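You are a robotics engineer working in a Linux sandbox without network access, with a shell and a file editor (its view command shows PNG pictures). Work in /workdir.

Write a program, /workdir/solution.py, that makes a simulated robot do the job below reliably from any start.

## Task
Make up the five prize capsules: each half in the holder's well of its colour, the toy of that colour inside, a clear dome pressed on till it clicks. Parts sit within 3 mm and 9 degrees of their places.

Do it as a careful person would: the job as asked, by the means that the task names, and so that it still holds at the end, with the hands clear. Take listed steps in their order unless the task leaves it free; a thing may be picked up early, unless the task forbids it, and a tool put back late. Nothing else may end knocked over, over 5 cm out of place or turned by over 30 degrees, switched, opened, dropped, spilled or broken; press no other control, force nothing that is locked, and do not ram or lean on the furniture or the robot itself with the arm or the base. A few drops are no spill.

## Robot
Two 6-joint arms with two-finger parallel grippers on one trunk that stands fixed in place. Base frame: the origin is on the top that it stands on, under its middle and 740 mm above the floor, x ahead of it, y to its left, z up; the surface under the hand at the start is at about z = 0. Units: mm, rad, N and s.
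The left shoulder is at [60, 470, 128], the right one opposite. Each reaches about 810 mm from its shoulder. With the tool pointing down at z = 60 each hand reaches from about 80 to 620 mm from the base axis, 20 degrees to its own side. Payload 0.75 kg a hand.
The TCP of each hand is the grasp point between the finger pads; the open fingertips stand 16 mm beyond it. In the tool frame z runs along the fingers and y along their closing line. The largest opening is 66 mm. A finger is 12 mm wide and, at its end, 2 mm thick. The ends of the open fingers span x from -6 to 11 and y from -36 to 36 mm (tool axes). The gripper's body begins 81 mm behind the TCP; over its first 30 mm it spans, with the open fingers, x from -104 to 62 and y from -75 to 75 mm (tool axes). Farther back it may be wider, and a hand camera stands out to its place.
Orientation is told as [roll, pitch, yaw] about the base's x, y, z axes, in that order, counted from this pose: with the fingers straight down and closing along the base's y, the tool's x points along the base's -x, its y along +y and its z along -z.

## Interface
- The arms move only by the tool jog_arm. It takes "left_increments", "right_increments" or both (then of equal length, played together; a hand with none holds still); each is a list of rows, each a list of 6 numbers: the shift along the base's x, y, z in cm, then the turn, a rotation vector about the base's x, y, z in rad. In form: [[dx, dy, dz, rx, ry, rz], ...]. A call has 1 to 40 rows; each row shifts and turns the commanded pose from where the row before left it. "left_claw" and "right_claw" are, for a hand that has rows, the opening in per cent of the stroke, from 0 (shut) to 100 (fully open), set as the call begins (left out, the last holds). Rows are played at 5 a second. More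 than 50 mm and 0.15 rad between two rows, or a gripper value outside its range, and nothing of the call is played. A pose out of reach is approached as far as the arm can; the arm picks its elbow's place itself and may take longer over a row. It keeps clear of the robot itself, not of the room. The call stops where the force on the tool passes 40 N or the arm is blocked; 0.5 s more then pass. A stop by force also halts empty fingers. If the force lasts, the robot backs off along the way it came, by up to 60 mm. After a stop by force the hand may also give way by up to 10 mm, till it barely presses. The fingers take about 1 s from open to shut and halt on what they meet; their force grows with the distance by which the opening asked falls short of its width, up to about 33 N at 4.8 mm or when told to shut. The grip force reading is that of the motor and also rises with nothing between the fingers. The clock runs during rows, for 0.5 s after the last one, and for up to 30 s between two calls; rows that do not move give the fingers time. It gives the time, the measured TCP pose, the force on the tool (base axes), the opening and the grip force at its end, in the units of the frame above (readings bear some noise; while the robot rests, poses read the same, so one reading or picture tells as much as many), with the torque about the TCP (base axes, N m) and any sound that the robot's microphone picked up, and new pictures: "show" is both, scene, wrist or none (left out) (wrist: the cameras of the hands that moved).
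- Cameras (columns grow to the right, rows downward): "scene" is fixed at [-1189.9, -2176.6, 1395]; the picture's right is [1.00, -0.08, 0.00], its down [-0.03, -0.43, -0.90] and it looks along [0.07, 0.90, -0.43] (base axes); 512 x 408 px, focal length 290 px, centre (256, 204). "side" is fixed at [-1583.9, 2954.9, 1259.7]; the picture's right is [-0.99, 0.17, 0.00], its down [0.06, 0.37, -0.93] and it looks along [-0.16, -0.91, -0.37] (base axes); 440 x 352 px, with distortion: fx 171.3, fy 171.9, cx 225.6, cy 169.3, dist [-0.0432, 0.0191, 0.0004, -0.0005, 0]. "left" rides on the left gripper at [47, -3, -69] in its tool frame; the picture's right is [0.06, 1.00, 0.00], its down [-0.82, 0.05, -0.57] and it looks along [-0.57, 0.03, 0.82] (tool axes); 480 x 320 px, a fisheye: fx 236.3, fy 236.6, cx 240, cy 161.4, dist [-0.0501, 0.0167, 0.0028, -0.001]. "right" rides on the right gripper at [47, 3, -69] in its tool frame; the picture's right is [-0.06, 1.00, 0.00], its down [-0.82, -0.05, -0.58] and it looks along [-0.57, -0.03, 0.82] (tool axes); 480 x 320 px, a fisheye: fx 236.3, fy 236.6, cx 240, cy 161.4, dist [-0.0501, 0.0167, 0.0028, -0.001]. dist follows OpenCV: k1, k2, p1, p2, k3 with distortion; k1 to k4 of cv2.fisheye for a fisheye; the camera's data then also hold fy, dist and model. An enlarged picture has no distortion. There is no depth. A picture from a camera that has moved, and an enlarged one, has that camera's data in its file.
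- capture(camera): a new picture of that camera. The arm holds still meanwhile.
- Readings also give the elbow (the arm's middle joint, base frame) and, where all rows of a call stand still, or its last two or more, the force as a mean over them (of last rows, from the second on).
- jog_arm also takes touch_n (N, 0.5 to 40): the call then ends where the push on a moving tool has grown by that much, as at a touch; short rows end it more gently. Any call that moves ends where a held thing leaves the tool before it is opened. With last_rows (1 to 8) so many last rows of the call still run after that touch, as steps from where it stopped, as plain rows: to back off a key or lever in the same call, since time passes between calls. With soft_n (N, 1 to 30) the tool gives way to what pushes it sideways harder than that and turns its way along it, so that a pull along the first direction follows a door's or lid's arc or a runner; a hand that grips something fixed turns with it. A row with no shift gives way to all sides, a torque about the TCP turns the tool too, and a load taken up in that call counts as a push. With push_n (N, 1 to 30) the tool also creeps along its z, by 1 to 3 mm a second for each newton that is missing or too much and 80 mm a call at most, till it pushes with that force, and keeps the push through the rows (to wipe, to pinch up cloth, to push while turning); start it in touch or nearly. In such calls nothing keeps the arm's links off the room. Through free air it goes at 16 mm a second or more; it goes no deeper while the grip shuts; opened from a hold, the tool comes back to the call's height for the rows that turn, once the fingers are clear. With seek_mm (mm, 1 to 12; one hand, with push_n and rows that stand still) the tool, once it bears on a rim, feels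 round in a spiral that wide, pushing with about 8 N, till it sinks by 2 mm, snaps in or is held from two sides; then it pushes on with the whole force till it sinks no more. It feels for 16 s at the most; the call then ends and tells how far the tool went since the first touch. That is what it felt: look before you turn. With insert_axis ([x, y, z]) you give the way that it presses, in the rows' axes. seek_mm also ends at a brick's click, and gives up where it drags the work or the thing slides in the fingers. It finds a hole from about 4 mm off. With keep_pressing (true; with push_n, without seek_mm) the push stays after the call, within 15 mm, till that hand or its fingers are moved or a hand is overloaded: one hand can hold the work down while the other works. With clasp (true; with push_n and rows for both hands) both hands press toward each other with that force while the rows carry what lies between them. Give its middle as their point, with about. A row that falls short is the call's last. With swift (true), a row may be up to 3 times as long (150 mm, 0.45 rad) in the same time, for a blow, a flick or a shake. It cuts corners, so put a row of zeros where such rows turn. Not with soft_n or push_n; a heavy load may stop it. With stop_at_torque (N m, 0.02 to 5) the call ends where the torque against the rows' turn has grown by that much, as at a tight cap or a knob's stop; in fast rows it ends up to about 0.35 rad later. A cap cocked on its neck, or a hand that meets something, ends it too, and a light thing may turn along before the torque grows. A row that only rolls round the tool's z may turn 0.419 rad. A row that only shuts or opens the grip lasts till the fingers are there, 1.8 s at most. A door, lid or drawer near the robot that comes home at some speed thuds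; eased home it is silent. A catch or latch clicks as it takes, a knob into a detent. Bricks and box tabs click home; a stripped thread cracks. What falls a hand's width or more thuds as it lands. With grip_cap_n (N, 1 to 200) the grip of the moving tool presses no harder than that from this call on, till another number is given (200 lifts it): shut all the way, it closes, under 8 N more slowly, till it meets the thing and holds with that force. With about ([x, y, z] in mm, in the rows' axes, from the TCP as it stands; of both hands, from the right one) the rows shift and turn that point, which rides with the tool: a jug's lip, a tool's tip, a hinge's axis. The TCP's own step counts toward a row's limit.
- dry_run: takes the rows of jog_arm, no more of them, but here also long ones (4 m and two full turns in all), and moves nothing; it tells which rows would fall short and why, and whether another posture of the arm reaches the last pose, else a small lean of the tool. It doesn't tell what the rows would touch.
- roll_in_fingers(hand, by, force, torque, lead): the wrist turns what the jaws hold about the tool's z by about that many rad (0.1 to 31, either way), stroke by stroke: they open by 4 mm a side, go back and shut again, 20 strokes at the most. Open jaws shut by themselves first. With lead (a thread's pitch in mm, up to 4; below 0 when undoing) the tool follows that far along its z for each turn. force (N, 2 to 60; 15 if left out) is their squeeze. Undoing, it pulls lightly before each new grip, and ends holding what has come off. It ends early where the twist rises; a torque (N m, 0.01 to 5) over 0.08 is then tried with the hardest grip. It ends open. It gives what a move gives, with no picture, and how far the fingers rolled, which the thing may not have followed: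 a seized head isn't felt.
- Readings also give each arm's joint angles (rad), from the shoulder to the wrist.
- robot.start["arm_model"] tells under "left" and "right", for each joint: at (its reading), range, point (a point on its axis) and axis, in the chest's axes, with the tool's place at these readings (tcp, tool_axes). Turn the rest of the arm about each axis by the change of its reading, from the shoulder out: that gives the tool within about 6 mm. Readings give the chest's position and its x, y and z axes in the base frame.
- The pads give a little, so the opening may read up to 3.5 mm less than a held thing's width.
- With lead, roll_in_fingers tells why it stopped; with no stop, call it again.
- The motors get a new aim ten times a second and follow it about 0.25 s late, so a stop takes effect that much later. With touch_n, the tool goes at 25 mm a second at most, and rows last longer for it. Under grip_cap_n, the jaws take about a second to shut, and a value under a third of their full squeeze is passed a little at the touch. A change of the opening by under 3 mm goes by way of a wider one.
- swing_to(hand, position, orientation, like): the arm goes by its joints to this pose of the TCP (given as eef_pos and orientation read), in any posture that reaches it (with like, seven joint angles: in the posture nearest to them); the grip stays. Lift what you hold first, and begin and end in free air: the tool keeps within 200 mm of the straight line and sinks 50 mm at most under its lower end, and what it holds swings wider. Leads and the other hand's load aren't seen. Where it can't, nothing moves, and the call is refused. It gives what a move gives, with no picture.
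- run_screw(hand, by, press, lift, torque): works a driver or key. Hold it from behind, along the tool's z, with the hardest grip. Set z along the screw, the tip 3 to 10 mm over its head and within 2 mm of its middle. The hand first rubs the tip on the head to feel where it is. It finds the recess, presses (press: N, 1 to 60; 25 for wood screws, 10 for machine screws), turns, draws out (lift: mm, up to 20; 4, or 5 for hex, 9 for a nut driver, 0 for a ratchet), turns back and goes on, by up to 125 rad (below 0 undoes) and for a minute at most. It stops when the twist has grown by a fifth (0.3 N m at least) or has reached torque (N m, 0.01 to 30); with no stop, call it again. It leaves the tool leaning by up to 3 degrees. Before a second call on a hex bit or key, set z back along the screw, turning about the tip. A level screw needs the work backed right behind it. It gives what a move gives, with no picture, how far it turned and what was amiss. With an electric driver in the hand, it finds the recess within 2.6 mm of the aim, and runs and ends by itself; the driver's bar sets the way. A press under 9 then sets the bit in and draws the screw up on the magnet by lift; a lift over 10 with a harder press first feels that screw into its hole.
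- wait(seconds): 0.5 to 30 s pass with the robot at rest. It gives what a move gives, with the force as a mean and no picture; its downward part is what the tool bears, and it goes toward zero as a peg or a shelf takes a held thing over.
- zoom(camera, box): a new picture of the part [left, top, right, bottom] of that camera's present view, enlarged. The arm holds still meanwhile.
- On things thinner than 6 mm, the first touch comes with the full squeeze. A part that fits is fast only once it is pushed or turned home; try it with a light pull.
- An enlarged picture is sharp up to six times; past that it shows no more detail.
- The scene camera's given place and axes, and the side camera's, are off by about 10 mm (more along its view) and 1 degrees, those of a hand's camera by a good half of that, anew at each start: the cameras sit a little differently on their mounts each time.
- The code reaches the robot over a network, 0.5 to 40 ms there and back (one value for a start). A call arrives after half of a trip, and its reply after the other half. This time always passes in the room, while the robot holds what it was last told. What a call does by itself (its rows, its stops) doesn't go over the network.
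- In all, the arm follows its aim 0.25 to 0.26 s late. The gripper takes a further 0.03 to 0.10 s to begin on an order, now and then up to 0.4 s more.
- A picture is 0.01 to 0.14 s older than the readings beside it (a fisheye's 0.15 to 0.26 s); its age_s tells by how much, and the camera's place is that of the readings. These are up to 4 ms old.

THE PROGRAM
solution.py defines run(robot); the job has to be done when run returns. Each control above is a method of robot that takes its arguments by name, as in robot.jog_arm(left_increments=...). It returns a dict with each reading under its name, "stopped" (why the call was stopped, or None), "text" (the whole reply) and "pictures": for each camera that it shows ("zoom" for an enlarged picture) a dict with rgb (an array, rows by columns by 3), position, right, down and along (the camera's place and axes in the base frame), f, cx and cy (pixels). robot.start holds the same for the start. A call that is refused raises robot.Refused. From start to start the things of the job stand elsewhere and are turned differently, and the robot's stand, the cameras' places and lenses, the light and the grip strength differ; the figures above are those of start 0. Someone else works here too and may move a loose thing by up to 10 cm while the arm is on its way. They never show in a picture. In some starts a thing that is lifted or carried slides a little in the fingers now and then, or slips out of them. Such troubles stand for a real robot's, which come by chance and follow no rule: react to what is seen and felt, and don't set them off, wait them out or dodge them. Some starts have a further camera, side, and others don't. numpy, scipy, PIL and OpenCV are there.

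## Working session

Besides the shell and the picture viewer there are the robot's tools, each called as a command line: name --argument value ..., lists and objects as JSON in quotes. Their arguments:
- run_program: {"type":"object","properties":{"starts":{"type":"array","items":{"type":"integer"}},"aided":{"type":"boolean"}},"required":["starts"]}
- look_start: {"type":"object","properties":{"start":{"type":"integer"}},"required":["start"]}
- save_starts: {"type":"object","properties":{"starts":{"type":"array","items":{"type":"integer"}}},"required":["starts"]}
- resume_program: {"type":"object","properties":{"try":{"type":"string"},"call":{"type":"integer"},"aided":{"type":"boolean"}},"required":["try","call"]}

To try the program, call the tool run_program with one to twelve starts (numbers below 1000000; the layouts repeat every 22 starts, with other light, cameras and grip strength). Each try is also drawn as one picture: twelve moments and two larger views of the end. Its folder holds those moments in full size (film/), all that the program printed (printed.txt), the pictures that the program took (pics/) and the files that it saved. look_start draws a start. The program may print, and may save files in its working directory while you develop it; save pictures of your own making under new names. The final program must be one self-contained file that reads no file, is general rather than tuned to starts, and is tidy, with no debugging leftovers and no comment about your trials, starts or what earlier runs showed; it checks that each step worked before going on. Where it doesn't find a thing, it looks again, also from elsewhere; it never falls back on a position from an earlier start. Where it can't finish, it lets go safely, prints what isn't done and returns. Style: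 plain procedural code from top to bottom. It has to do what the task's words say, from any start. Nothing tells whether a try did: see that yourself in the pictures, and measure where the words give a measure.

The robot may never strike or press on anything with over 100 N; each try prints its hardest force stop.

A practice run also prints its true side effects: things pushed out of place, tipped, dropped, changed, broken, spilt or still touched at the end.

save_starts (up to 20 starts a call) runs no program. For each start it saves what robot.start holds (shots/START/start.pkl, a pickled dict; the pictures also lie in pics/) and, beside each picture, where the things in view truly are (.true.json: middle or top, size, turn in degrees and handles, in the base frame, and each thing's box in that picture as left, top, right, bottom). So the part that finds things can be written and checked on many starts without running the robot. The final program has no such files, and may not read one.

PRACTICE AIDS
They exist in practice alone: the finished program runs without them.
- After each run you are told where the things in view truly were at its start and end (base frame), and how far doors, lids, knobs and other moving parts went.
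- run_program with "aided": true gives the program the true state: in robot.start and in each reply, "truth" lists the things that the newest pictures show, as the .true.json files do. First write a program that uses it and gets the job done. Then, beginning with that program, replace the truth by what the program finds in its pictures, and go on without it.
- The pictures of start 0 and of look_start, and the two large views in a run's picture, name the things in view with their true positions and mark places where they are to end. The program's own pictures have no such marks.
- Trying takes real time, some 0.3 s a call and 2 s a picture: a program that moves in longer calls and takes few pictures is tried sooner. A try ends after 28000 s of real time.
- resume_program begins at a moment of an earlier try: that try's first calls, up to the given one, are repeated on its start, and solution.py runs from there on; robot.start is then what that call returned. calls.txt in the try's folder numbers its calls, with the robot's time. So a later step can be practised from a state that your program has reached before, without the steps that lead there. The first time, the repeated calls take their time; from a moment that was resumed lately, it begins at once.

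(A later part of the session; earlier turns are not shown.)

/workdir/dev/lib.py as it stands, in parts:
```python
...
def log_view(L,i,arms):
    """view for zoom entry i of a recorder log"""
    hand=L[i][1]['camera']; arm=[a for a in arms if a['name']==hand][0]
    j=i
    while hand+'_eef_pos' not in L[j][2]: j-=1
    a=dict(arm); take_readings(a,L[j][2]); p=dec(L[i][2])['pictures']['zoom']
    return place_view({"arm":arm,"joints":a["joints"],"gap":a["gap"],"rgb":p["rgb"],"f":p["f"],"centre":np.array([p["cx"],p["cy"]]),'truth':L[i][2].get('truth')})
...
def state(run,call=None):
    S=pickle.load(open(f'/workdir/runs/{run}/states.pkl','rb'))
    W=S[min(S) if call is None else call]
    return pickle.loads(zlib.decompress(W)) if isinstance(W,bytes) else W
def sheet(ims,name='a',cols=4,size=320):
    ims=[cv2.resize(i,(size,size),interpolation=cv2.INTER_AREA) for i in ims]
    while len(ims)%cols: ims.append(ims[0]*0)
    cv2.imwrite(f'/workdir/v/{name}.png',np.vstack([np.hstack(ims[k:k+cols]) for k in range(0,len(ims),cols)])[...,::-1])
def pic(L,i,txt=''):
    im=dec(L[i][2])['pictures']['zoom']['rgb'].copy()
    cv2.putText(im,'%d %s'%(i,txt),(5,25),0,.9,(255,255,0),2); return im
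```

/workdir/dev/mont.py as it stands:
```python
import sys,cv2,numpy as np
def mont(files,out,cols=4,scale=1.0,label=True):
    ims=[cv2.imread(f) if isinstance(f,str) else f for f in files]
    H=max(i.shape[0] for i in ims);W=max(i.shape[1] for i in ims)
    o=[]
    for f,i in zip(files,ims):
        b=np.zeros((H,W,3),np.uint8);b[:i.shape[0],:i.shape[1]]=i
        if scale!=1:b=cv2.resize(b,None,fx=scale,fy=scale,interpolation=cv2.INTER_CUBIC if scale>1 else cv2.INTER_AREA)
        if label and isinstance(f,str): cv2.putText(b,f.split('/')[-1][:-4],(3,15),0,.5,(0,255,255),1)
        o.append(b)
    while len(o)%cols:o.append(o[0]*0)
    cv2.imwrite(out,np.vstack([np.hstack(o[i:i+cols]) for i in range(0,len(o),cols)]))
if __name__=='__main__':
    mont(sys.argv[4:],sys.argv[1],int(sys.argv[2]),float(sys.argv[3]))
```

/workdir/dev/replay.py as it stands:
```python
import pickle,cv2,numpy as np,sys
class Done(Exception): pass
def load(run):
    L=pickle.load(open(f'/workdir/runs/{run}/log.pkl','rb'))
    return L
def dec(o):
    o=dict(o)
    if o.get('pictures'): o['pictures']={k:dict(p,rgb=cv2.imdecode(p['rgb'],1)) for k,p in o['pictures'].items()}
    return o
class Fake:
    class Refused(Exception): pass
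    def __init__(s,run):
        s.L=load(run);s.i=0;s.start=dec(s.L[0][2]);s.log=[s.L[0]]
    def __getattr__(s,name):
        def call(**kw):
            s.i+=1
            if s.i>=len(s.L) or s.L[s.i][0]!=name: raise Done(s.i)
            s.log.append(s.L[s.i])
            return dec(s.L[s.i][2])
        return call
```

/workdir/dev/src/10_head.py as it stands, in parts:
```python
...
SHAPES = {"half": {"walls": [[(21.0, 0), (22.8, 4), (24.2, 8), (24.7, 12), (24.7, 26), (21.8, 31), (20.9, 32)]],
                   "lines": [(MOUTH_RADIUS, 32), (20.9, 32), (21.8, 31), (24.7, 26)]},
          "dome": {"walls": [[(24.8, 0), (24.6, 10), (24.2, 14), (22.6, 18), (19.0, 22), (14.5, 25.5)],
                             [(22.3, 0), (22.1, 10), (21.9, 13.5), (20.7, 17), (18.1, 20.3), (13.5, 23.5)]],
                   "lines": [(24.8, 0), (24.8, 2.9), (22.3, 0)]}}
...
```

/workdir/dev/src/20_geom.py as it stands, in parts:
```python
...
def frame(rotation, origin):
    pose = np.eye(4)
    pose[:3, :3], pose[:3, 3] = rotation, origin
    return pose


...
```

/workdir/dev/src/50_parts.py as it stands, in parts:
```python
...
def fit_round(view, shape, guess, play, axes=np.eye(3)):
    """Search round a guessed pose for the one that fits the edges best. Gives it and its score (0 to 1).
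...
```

View /workdir/v/a.png

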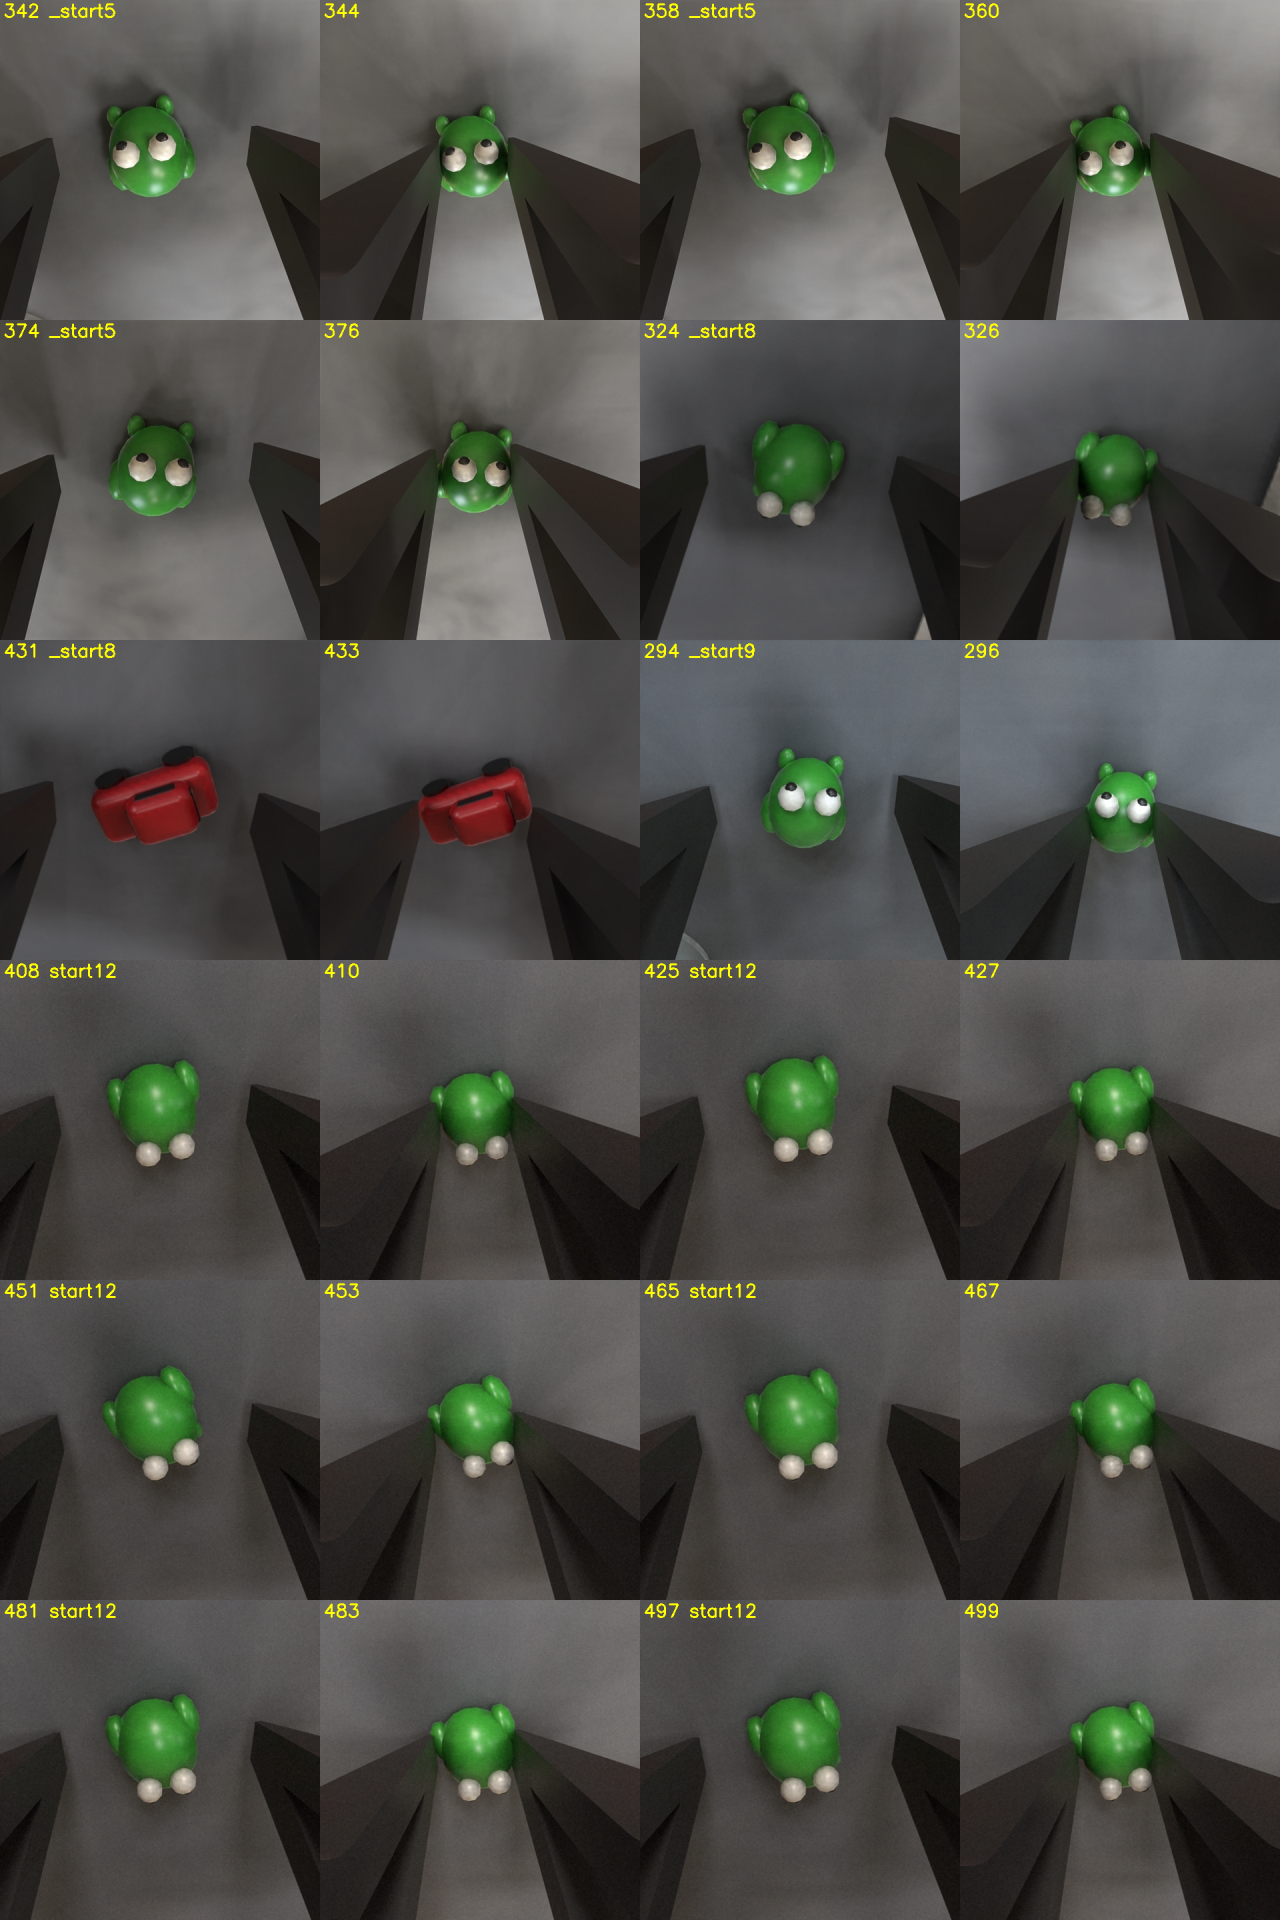

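```bash
cd /workdir/dev; cat > t27.py <<'E'
exec(open('lib.py').read())
import re
for run in sys.argv[1:]:
    L=load(run); arms=state(run)['arms']; F=pickle.load(open(f'../runs/{run}/fits.pkl','rb')); out={'left':[],'right':[]}
    for n,kind,g,play,axes,r in F:
        if list(play[:3])==[0,0,0] and abs(g[2,3])<0.1 and r[1]>0.3:
            v=log_view(L,n,arms); p,s=fit_round(v,SHAPES[kind],frame(np.eye(3),r[0][:3,3]*[1,1,0]),[0,0,0,6.4,6.4,8])
            out[v['arm']['name']].append('%s%s(%d,%d) %.1f/%.2f'%(kind[0],'^' if play[3]>6 else 'v',p[0,3],p[1,3],p[2,3],s))
    for k in out: print(run[4:],k[0],' '.join(out[k]))
E
python3 t27.py 016_start5 016_start6 016_start8 016_start9 016_start10 016_start11 016_start12
```

```text
start5 l h^(481,274) 1.2/0.66 hv(481,274) 1.0/0.63 h^(446,61) -0.2/0.66 hv(446,61) 0.4/0.67 h^(275,415) 0.8/0.65 hv(275,415) 1.2/0.67 d^(177,169) -0.4/0.53 dv(177,169) 0.0/0.54 d^(405,383) 1.0/0.45 dv(405,384) 1.4/0.56
start5 r h^(139,-199) -0.4/0.68 hv(140,-199) -0.8/0.68 h^(311,-290) 0.8/0.66 hv(312,-290) 0.8/0.69 d^(422,-348) 1.0/0.53 dv(422,-349) 1.6/0.55 d^(430,-232) 0.8/0.51 dv(430,-233) 1.6/0.54 d^(214,53) -2.6/0.51 dv(215,52) -1.8/0.48
start6 l h^(391,325) 0.2/0.67 hv(391,326) 1.0/0.64 h^(372,38) -1.2/0.66 hv(372,38) -0.2/0.67 h^(310,276) -0.4/0.68 hv(309,277) 0.6/0.66 h^(150,60) -0.8/0.62 hv(150,60) -0.6/0.62 h^(113,71) -1.4/0.68 hv(113,71) -0.8/0.67 d^(510,200) -0.6/0.52 dv(510,201) 0.4/0.57 d^(494,299) -0.2/0.51 dv(494,299) 0.6/0.59
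start6 r h^(374,-128) 1.6/0.65 hv(374,-128) 2.0/0.66 d^(444,-251) 2.0/0.41 dv(444,-251) 3.6/0.50 d^(254,-188) 0.4/0.40 dv(255,-188) 1.4/0.49 d^(61,-147) -2.4/0.42 dv(62,-148) -1.4/0.51
start8 l h^(180,310) -0.6/0.69 hv(179,310) -0.2/0.67 h^(391,81) -1.2/0.68 hv(391,81) -1.2/0.67 h^(421,248) -1.6/0.66 hv(421,248) -1.4/0.67 h^(87,-130) -0.6/0.67 hv(87,-129) 1.0/0.60 h^(108,-31) 0.2/0.69 hv(108,-31) 1.0/0.63 d^(431,322) -3.8/0.43 dv(430,321) -1.2/0.54 d^(203,391) -2.6/0.46 dv(202,391) -0.6/0.53
start8 r h^(412,-116) -1.2/0.65 hv(412,-116) -1.2/0.66 d^(337,-316) -1.4/0.45 dv(336,-316) -0.6/0.51 d^(194,-283) -0.4/0.46 dv(194,-283) 0.4/0.50 d^(503,-137) -2.0/0.44 dv(503,-137) -1.6/0.51
start9 l h^(108,-80) -1.4/0.66 hv(108,-80) -0.8/0.65 h^(407,204) 0.0/0.66 hv(407,205) 0.6/0.60 d^(364,343) 0.0/0.50 dv(364,343) 0.8/0.57 d^(490,214) 0.2/0.53 dv(490,214) 1.0/0.55
start9 r h^(450,-412) 1.8/0.65 hv(450,-412) 2.0/0.69 h^(382,-2) -0.2/0.68 hv(382,-3) 0.0/0.66 h^(135,64) -1.2/0.62 hv(135,64) -1.0/0.63 d^(463,-147) 0.2/0.52 dv(464,-147) 1.0/0.50 d^(438,-221) 0.8/0.50 dv(439,-222) 1.0/0.52
start10 l h^(440,177) -0.4/0.69 hv(440,177) 0.0/0.69 h^(258,212) -0.6/0.67 hv(258,212) -0.6/0.69 h^(389,256) -0.4/0.67 hv(389,256) -0.2/0.68 d^(365,88) -0.4/0.53 dv(365,88) 0.0/0.55
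start10 r h^(76,-282) 0.0/0.67 hv(76,-282) 0.0/0.66 h^(358,-348) 0.6/0.66 hv(359,-348) 1.2/0.69 d^(290,-18) 0.0/0.49 dv(290,-18) 0.4/0.51 d^(486,-57) 0.4/0.49 dv(485,-57) 1.4/0.54 d^(385,-83) 0.0/0.47 dv(385,-83) 1.2/0.51
start11 l h^(289,73) -0.6/0.66 hv(289,74) 0.0/0.68 h^(327,313) -0.2/0.64 hv(327,313) 0.4/0.63 h^(292,409) -0.2/0.66 hv(291,409) 0.0/0.66 h^(188,296) -0.2/0.66 hv(188,297) 0.4/0.64 d^(450,354) -0.8/0.52 dv(450,354) 0.4/0.58 d^(491,188) -0.6/0.52 dv(491,188) 0.2/0.57 d^(520,27) -0.2/0.51 dv(520,28) 0.0/0.49 d^(314,0) -0.8/0.55 dv(314,1) -0.2/0.57
start11 r h^(165,-201) 1.2/0.67 hv(166,-201) 1.0/0.70 h^(37,-87) -1.6/0.62 hv(37,-87) -1.4/0.56 h^(400,-127) 4.0/0.68 hv(400,-127) 4.2/0.60 d^(483,-271) 4.8/0.52 dv(483,-272) 5.6/0.54 d^(582,-274) 5.8/0.54 dv(582,-275) 6.6/0.57 d^(89,-125) -0.8/0.51 dv(90,-125) -0.2/0.51 d^(88,-124) -1.0/0.51 dv(89,-124) -0.2/0.50 d^(87,-125) -0.6/0.52 dv(88,-125) -0.2/0.49 d^(88,-125) -0.6/0.52 dv(89,-125) -0.6/0.50 d^(88,-123) -1.2/0.52 dv(89,-123) -0.2/0.49
start12 l h^(91,-102) 0.0/0.69 hv(90,-102) 0.4/0.65 h^(289,0) -0.8/0.66 hv(289,0) -0.2/0.68 h^(-6,142) 0.6/0.64 hv(-7,142) 0.6/0.67 h^(339,141) -1.4/0.69 hv(338,140) -1.2/0.67 h^(406,265) -1.4/0.67 hv(405,265) -1.2/0.65 d^(340,409) -1.4/0.58 dv(339,408) -0.8/0.61 d^(136,316) -0.6/0.57 dv(136,316) 0.0/0.55
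start12 r h^(289,-285) -1.0/0.64 hv(289,-285) -0.6/0.66 h^(90,-176) -0.2/0.62 hv(89,-176) 0.4/0.65 h^(91,-175) -0.2/0.63 hv(90,-175) 0.2/0.65 h^(89,-175) 0.2/0.63 hv(89,-174) -0.2/0.64 h^(89,-173) 0.0/0.62 hv(89,-173) 0.2/0.64 h^(51,-268) 1.0/0.65 hv(51,-268) 0.4/0.64 d^(-14,-118) 0.4/0.55 dv(-14,-118) 1.0/0.55 d^(351,-174) -1.6/0.51 dv(351,-174) -0.8/0.52
```

```bash
cd /workdir/dev; ./dl 016_start5 428 470 | grep -v fit_round; grep -n "force on the tool passed\|blocked\|40 N" ../runs/016_start5/dbg.txt | cut -c1-200; cat > t26.py <<'E'
exec(open('lib.py').read())
ims=[]
def zs(run,a,b,n):
    L=load(run); return [pic(L,i,run[4:]) for i in range(a,b+1) if L[i][0]=='zoom'][:n]
ims+=zs('016_start9',418,425,5)
ims+=zs('016_start5',432,445,5)
ims+=zs('016_start7',22,57,10)
sheet(ims,cols=5,size=300)
E
python3 t26.py && echo ok
```

```text
[429] ends_of_held_toy -> [-10.3,13.7]
[430] grip_part -> left True {kind=toy colour=blue hold=P[2.1,0.,27.6]tilt0.3 gap=18.20 missed=0 ends=[-10.3,13.7]}
[433] ends_of_held_toy -> [-9.9,13.6]
[433] measure_held -> True P[2.,0.,27.6]tilt0.3
[434] see_seat -> [-0.4,-0.6,-0.6]
[439] settle -> [0.3,-0.6,-0.2] spare 72
[439] lower_to -> [-0.3,0.6,0.2]
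[440]    ! stopped in row 9 (left hand): the force on the tool changed by as much as was asked; the commanded pose now lies on the row's line | heard None
[440] press_down -> 7.00 P[344.,55.6,39.4]tilt0.9 [334.3,52.8,25.7]
[443] ends_of_held_toy -> [1.7,33.6]
[443] measure_held -> False P[2.,0.,27.6]tilt0.3
[444] see_seat -> None
[446] ends_of_held_toy -> [1.7,33.8]
[446] measure_held -> False P[2.,0.,27.6]tilt0.3
[447] see_seat -> None
[447] find_holder_again
[451] ends_of_held_toy -> [1.5,33.8]
[451] measure_held -> False P[2.,0.,27.6]tilt0.3
[452] see_seat -> None
[454] ends_of_held_toy -> [1.7,33.8]
[454] measure_held -> False P[2.,0.,27.6]tilt0.3
[455] see_seat -> None
[455] find_holder_again
[460] ends_of_held_toy -> [1.7,33.9]
[460] measure_held -> False P[2.,0.,27.6]tilt0.3
[461] see_seat -> None
[461] fit_part TROUBLE it could not be lined up with its well
[461] put_down
[465] ends_of_held_toy -> [1.7,33.8]
[465] measure_held -> False P[2.,0.,27.6]tilt0.3
[467] press_down -> 7.00 P[215.,-48.4,-4.2]tilt0.3 [215.,-50.,0.]
[470] fit_part ========= toy blue t=600
[470] plan_grip -> [215.,-50.,0.] left lean 0.00 twist 0.00 True 0.00
345:[547]    ! stopped in row 1 (left hand): the force on the tool passed its limit at 41 N (the readings are from after the stop); the commanded | heard None
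ok
```

```bash
cd /workdir/dev && ls && wc -l src/* && cat src/10_head.py src/20_geom.py src/30_view.py
```

```text
005_start0.fit
005_start13.fit
005_start5.fit
build.sh
cal.py
dl
e2.py
e3.py
fin.py
fin2.py
fn.sh
fr.py
fr2.py
geo.py
head.py
hfit.py
kin.py
lib.py
mkres.py
mont.py
replay.py
s22.pkl
src
states.py
t1.py
t10.py
t11.py
t12.py
t13.py
t14.py
t15.py
t16.py
t17.py
t18.py
t19.py
t2.py
t20.py
t21.py
t22.py
t23.py
t24.py
t25.py
t26.py
t27.py
t3.py
t4.py
t5.py
t6.py
t7.py
t8.py
t9.py
vis.py
x1.py
x2.py
x3.py
   59 src/10_head.py
  221 src/20_geom.py
  117 src/30_view.py
  271 src/40_holder.py
  117 src/50_parts.py
  144 src/60_map.py
  137 src/70_plan.py
  419 src/80_job.py
   86 src/90_rec.py
 1571 total
"""Make up five prize capsules: halves into their wells, toys inside, domes pressed on.

The arms' readings are several degrees off, so each arm first calibrates itself on the
holder with its hand camera. Every part is then found, measured from close by, gripped,
measured again in the fingers and set in its place. Units are mm, rad and N.
"""
import cv2
import numpy as np
from scipy.optimize import least_squares

HANDS = ("left", "right")
UP = np.array([0.0, 0.0, 1.0])

# Colours, once the table is made grey: lowest hue, highest hue, least saturation.
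COLOURS = {"red": (-9, 12, 0.5), "yellow": (34, 62, 0.55), "green": (88, 132, 0.38),
           "blue": (212, 232, 0.44), "pink": (-38, -10, 0.33)}

# The holder, in its own frame: x along the row of wells, origin on the table.
HOLDER_SIZE = np.array([340.0, 90.0, 27.0])
WELL_PITCH = 66.0
RING_RADIUS = 30.45

# The parts: radius and height, the height of their foot in a finished capsule, and of the fingertips on them.
STEPS = ("half", "toy", "dome")
PART_SIZE = {"half": (24.7, 32.0), "toy": (16.0, 23.0), "dome": (24.7, 26.0)}
SEAT = {"half": 12.0, "toy": 16.0, "dome": 38.0}
GRIP_HEIGHT = {"half": 17.5, "dome": 5.0}
# Toys are held as high as their flanks are steep, for the fingers reach only a little way into a half.
TOY_GRIP_HEIGHT = {"red": 10.5, "yellow": 11.5, "green": 5.5, "blue": 13.0, "pink": 10.0}
MOUTH_RADIUS, MOUTH_HEIGHT = 19.2, 44.0

# The round parts: (radius, height) along their outline, and of further circles that show as edges.
SHAPES = {"half": {"walls": [[(21.0, 0), (22.8, 4), (24.2, 8), (24.7, 12), (24.7, 26), (21.8, 31), (20.9, 32)]],
                   "lines": [(MOUTH_RADIUS, 32), (20.9, 32), (21.8, 31), (24.7, 26)]},
          "dome": {"walls": [[(24.8, 0), (24.6, 10), (24.2, 14), (22.6, 18), (19.0, 22), (14.5, 25.5)],
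                             [(22.3, 0), (22.1, 10), (21.9, 13.5), (20.7, 17), (18.1, 20.3), (13.5, 23.5)]],
                   "lines": [(24.8, 0), (24.8, 2.9), (22.3, 0)]}}
LEAST_SCORE = {"half": 0.42, "dome": 0.33}

# The hand, in the tool frame.
FINGERS_DOWN = np.diag([-1.0, 1.0, -1.0])
OPEN_GAP = 66.0
GRIP_FORCE = 15.0
GUARD_FORCE = 15.0
TIP = np.array([2.5, 0.0, 16.0])
JOINTS = [0, 1, 3, 4, 5, 6]
SLACK = np.array([3.2, 10.5, 8.0, 0.0, 4.0, 0.0]) * 1e-3   # half of each joint's dead band
WIDE_VIEW = [60, 0, 420, 320]
VIEW_SIZE = 480

# The map of the table.
GRID_STEP = 3.0
GRID = np.moveaxis(np.mgrid[-60:840:GRID_STEP, -660:660:GRID_STEP, 0:1], 0, -1)[:, :, 0]


class Trouble(Exception):
    """A step has not worked."""


# ---------------------------------------------------------------- geometry

def turn(vector):
    return cv2.Rodrigues(np.array(vector, float))[0]


def turn_vector(rotation):
    if np.trace(rotation) > 2.9999:
        return (rotation - rotation.T)[[2, 0, 1], [1, 2, 0]] / 2
    return cv2.Rodrigues(np.ascontiguousarray(rotation))[0].ravel()


def frame(rotation, origin):
    pose = np.eye(4)
    pose[:3, :3], pose[:3, 3] = rotation, origin
    return pose


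def frame_of_axes(axes, origin):
    u, _, vt = np.linalg.svd(np.array(axes, float).T)
    return frame(u @ vt, origin)


def nudge(six):
    """The pose of a rotation vector followed by a shift."""
    return frame(turn(six[:3]), six[3:6])


def flat_frame(x, y, yaw):
    return frame(turn(UP * yaw), [x, y, 0.0])


def inverse(pose):
    return frame(pose[:3, :3].T, -pose[:3, :3].T @ pose[:3, 3])


def carry(pose, points):
    return np.asarray(points, float) @ pose[:3, :3].T + pose[:3, 3]


def shifted(pose, shift):
    return frame(pose[:3, :3], pose[:3, 3] + shift)


def between(a, b, share):
    rotation = turn(turn_vector(b[:3, :3] @ a[:3, :3].T) * share) @ a[:3, :3]
    return frame(rotation, a[:3, 3] + (b[:3, 3] - a[:3, 3]) * share)


def unit(vectors):
    return vectors / (np.linalg.norm(vectors, axis=-1, keepdims=True) + 1e-12)


def wrap(angle):
    return (angle + np.pi) % (2 * np.pi) - np.pi


def circle(count):
    angles = np.arange(count) * 2 * np.pi / count
    return np.c_[np.cos(angles), np.sin(angles), np.zeros(count)]


def hand_pose(tip, yaw, lean=0.0):
    """Tool pose with the fingertips at tip. The camera faces along yaw; with lean the fingers do too."""
    rotation = turn(UP * yaw) @ turn([0, -lean, 0]) @ FINGERS_DOWN
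    return frame(rotation, np.asarray(tip, float) - rotation @ TIP)


# ---------------------------------------------------------------- arms

def make_arm(start, hand):
    model = start["arm_model"][hand]
    chest = np.array(start["chest position"])
    points = np.array(model["point"])[JOINTS] + chest
    tool = frame_of_axes(model["tool_axes"], np.array(model["tcp"]) + chest)
    arm = {"name": hand, "at": np.array(model["at"])[JOINTS], "points": points, "tool": tool,
           "axes": unit(np.array(model["axis"])[JOINTS]), "shoulder": points[1],
           "side": np.sign(points[1, 1]), "wrist": np.linalg.norm(points[4] - tool[:3, 3]),
           "stretch": np.linalg.norm(points[2] - points[1]) + np.linalg.norm(points[4] - points[2]),
           "offsets": np.zeros(6), "slack": np.zeros(6), "white": None, "sightings": [],
           "held": None, "lost": None, "heard": "", "parked": False}
    take_readings(arm, start)
    picture = start["pictures"][hand]
    camera = frame_of_axes([picture["right"], picture["down"], picture["along"]], picture["position"])
    arm["given_mount"] = inverse(forward(arm, arm["joints"])[0]) @ camera
    arm["mount"] = arm["given_mount"]
    arm["lens"] = {key: picture[key] for key in ("f", "cx", "cy")}
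    return arm


def forward(arm, joints):
    """Tool pose and Jacobian at these joint angles."""
    pose, points, axes = np.eye(4), [], []
    for axis, point, angle in zip(arm["axes"], arm["points"], joints - arm["at"]):
        points.append(carry(pose, point))
        axes.append(pose[:3, :3] @ axis)
        rotation = turn(axis * angle)
        pose = pose @ frame(rotation, point - rotation @ point)
    pose = pose @ arm["tool"]
    return pose, np.hstack([np.cross(axes, pose[:3, 3] - np.array(points)), axes]).T


def solve_joints(arm, goal, joints):
    joints = np.array(joints, float)
    for _ in range(30):
        pose, jacobian = forward(arm, joints)
        error = np.r_[goal[:3, 3] - pose[:3, 3], turn_vector(goal[:3, :3] @ pose[:3, :3].T)]
        if np.abs(error[:3]).max() < 0.01 and np.abs(error[3:]).max() < 5e-5:
            break
        step = np.linalg.lstsq(jacobian, error, rcond=None)[0]
        joints += step / max(1.0, np.abs(step).max() / 0.3)
    return joints


def take_readings(arm, reply):
    hand = arm["name"]
    roll, pitch, yaw = reply[hand + "_orientation"]
    rotation = turn(UP * yaw) @ turn([0, pitch, 0]) @ turn([roll, 0, 0]) @ FINGERS_DOWN
    rough = np.array(reply[hand + "_joint angles"])[JOINTS]
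    arm["joints"] = solve_joints(arm, frame(rotation, reply[hand + "_eef_pos"]), rough)
    arm["gap"] = reply[hand + "_finger_gap"]


def tool_pose(arm):
    """Where the tool truly is, as far as the calibration knows."""
    return forward(arm, arm["joints"] + arm["offsets"])[0]


def bearing(arm, point):
    return np.arctan2(point[1] - arm["shoulder"][1], point[0] - arm["shoulder"][0])


def spare_reach(arm, pose):
    """How much farther the arm could stretch at this pose, keeping its elbow a little bent."""
    wrist = pose[:3, 3] - pose[:3, 2] * arm["wrist"]
    return arm["stretch"] - 12 - np.linalg.norm(wrist - arm["shoulder"])


def within_reach(arm, pose):
    """The pose, drawn toward the shoulder as far as is needed to reach it."""
    inward = unit((arm["shoulder"] - pose[:3, 3]) * [1, 1, 0])
    while spare_reach(arm, pose) < 0 and np.linalg.norm((arm["shoulder"] - pose[:3, 3])[:2]) > 200:
        pose = shifted(pose, inward * 3)
    return pose


def jog(robot, arm, rows, **options):
    reply = robot.jog_arm(**{arm["name"] + "_increments": rows}, **options)
    take_readings(arm, reply)
    arm["heard"] += str(reply.get("heard", ""))
    arm["parked"] = False
    if arm["held"] and arm["gap"] < 0.6 * arm["held"]["gap"]:
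        arm["held"], arm["lost"] = None, dict(arm["held"], place=(tool_pose(arm) @ arm["held"]["hold"])[:3, 3])
        raise Trouble("it slipped out of the fingers")
    return reply


def follow(robot, arm, path, rest=1, gap=None, **options):
    """Go through these joint readings, taking up the slack of the joints that turn back."""
    aims, slack = [forward(arm, arm["joints"])[0]], arm["slack"]
    for last, joints in zip([arm["joints"]] + path, path):
        wanted = np.where(np.abs(joints - last) > 7e-4, np.sign(joints - last) * SLACK, slack)
        slack = slack + np.clip(wanted - slack, -0.021, 0.021)
        aims.append(forward(arm, joints + slack - arm["slack"])[0])
    rows = []
    for a, b in zip(aims, aims[1:]):
        row = np.r_[(b[:3, 3] - a[:3, 3]) / 10, turn_vector(b[:3, :3] @ a[:3, :3].T)]
        parts = int(np.ceil(max(np.linalg.norm(row[:3]) / 4.9, np.linalg.norm(row[3:]) / 0.149, 1e-6)))
        rows += [(row / parts).tolist()] * parts
    if gap is not None:
        options[arm["name"] + "_claw"] = float(np.clip(100 * gap / OPEN_GAP, 0, 100))
    short = np.abs(path[-1] - arm["joints"]).max() < 0.15
    reply = jog(robot, arm, (rows + [[0.0] * 6] * rest)[:40], **options)
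    lag = slack + path[-1] - arm["joints"] if short else slack * 0.7
    arm["slack"] = np.zeros(6) if reply["stopped"] else np.clip(lag, -SLACK, SLACK)
    return reply


def move(robot, arm, goal, stride=30.0, rest=1, **options):
    """Go straight to a true tool pose."""
    start = tool_pose(arm)
    distance = np.linalg.norm(goal[:3, 3] - start[:3, 3])
    angle = np.linalg.norm(turn_vector(goal[:3, :3] @ start[:3, :3].T))
    count = int(min(max(1, np.ceil(distance / stride), np.ceil(angle / 0.11)), 38 - rest))
    path = [arm["joints"]]
    for row in range(1, count + 1):
        joints = solve_joints(arm, between(start, goal, row / count), path[-1] + arm["offsets"])
        path.append(joints - arm["offsets"])
    return follow(robot, arm, path[1:], rest, **options)


def tip_error(arm, goal):
    return carry(goal, TIP) - carry(tool_pose(arm), TIP)


def trim(robot, arm, error):
    """Shift the fingertips sideways by the wrist alone, which has little slack."""
    pose, jacobian = forward(arm, arm["joints"] + arm["offsets"])
    slopes = jacobian[:3, 3:5].T + np.cross(jacobian[3:, 3:5].T, pose[:3, :3] @ TIP)
    change = 0.75 * np.linalg.solve(slopes[:, :2].T, error[:2])
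    change = np.where(np.abs(change) > 2e-3, np.clip(change, -0.02, 0.02), 0.0)
    follow(robot, arm, [arm["joints"] + np.r_[0, 0, 0, change, 0]])


def settle(robot, arm, goal, tolerance=0.9, tries=7):
    """Creep up on a pose until the fingertips are within a tolerance that widens with each try."""
    for attempt in range(tries):
        error = tip_error(arm, goal)
        if abs(error[2]) > 2 + 0.3 * attempt or np.linalg.norm(error[:2]) > 3.5:
            move(robot, arm, shifted(goal, UP * (1.0 if error[2] < 0 else 0.0)), stride=6.0, rest=2)
        elif np.linalg.norm(error[:2]) > tolerance + 0.1 * attempt:
            trim(robot, arm, error)
        else:
            return


def set_gap(robot, arm, gap, **options):
    rows = [[0.0] * 6] * int(3 + abs(gap - arm["gap"]) / 14)
    return jog(robot, arm, rows, **{arm["name"] + "_claw": float(np.clip(100 * gap / OPEN_GAP, 0, 100))}, **options)


# ---------------------------------------------------------------- pictures

def take_view(robot, arm, box=WIDE_VIEW):
    picture = robot.zoom(camera=arm["name"], box=[float(side) for side in box])["pictures"]["zoom"]
    view = {"arm": arm, "joints": arm["joints"], "gap": arm["gap"], "rgb": picture["rgb"],
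            "f": picture["f"], "centre": np.array([picture["cx"], picture["cy"]])}
    return place_view(view)


def place_view(view):
    """Set the view's tool and camera poses from the arm's present calibration."""
    arm = view["arm"]
    view["tool"] = forward(arm, view["joints"] + arm["offsets"])[0]
    view["camera"] = view["tool"] @ arm["mount"]
    return view


def view_of(robot, arm, point, radius):
    """An enlarged picture of the ball of this radius about a point."""
    local = carry(inverse(tool_pose(arm) @ arm["mount"]), point)
    off_axis = np.arctan2(np.hypot(*local[:2]), local[2])
    lens = arm["lens"]
    middle = unit(local[:2]) * lens["f"] * off_axis * (1 - 0.045 * off_axis ** 2) + [lens["cx"], lens["cy"]]
    half = np.clip(lens["f"] * np.arctan(radius / np.linalg.norm(local)), 40, 150)
    middle = np.clip(middle, [half, half], [480 - half, 320 - half])
    return take_view(robot, arm, np.r_[middle - half, middle + half])


def pixels(view, local):
    return local[..., :2] / np.maximum(local[..., 2:], 1e-3) * view["f"] + view["centre"]


def project(view, points):
    return pixels(view, carry(inverse(view["camera"]), points))


def rays(view, spots):
    """Directions, in the base frame, in which these pixels look."""
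    flat = (np.asarray(spots, float) - view["centre"]) / view["f"]
    return unit(np.concatenate([flat, np.ones_like(flat[..., :1])], -1)) @ view["camera"][:3, :3].T


def on_plane(view, spots, height):
    origin, directions = view["camera"][:3, 3], rays(view, spots)
    return origin + directions * ((height - origin[2]) / np.minimum(directions[..., 2:], -1e-3))


def sample(image, spots):
    """The image's values at these pixels; nan outside it."""
    spots = np.clip(spots, -10, 5000).astype(np.float32)
    return cv2.remap(image, np.ascontiguousarray(spots[..., 0]), np.ascontiguousarray(spots[..., 1]),
                     cv2.INTER_LINEAR, borderMode=cv2.BORDER_CONSTANT, borderValue=(np.nan,) * 4)


def measure_white(views):
    """The table's colour as this camera sees it: the commonest tint below the hand."""
    found = []
    for view in views:
        rows, columns = np.mgrid[0:480:6, 0:480:6]
        spots = np.dstack([columns, rows])
        under = (rays(view, spots)[..., 2] < -0.8) & (finger_mask(view)[rows, columns] == 0)
        found.append(view["rgb"][rows[under], columns[under]].astype(np.float32) + 0.5)
    found = np.vstack(found)
    white = np.median(found, 0)
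    for _ in range(3):
        tint = found / white
        white = np.median(found[np.ptp(tint, axis=1) < 0.08 * tint.max(1)], 0)
    return white.astype(np.float32)


def balanced(view, blur=0.6):
    """The picture with the table made grey and about as bright as 1; glare comes out white."""
    white = view["arm"]["white"]
    image = np.minimum((view["rgb"].astype(np.float32) + 0.5) / white, 255 / white.max())
    return cv2.GaussianBlur(image, (0, 0), blur)


def colour_masks(image, paler=0.0):
    hsv = cv2.cvtColor(np.nan_to_num(image), cv2.COLOR_RGB2HSV)
    hue = (hsv[..., 0] + 60) % 360 - 60
    return {name: (hue > low) & (hue < high) & (hsv[..., 1] > least - paler) & (hsv[..., 2] > 0.3)
            for name, (low, high, least) in COLOURS.items()}


def finger_mask(view, margin=1.5):
    """Pixels that the hand's own fingers may cover."""
    mask = np.zeros((VIEW_SIZE, VIEW_SIZE), np.uint8)
    to_camera = inverse(view["arm"]["mount"])
    for side in (-1, 1):
        corners = [[x, side * (view["gap"] / 2 + y), z]
                   for z, low, high, thick in ((16.4, -3, 8, 2.6), (-35, -11.5, 28, 23), (-70, -20, 20, 45))
                   for x in (low, high) for y in (0.6, thick)]
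        spots = np.clip(pixels(view, carry(to_camera, corners)), -2e4, 2e4)
        cv2.fillConvexPoly(mask, cv2.convexHull(spots.astype(np.int32)), 1)
    return (cv2.distanceTransform(1 - mask, cv2.DIST_L2, 3) <= margin * view["f"] / 90).astype(np.uint8)


def edge_profiles(view, image, local, outward, along, reach):
    """Colour profiles across the edges of a model given in the camera's frame."""
    spots = pixels(view, local)
    tangent = unit(pixels(view, local + along * 0.1) - spots)
    normals = np.c_[-tangent[:, 1], tangent[:, 0]]
    normals *= np.sign(((pixels(view, local + outward * 0.1) - spots) * normals).sum(1))[:, None]
    steps = np.arange(-reach - 2, reach + 2.1, 0.5)
    return spots, normals, steps[4:-4], sample(image, spots[:, None] + steps[:, None] * normals[:, None])


def strongest_edges(steps, rise, allowed, least):
    """Per profile: whether it has a clear allowed rise, and where that lies."""
    rise = np.nan_to_num(rise)
    rows = np.arange(len(rise))
    peak = np.clip((rise * allowed).argmax(1), 1, rise.shape[1] - 2)
    before, top, after = rise[rows, peak - 1], rise[rows, peak], rise[rows, peak + 1]
    found = allowed[rows, peak] & (top > least) & (top >= before) & (top >= after)
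    return found, steps[peak] + 0.25 * (before - after) / np.minimum(before - 2 * top + after, -1e-6)
```

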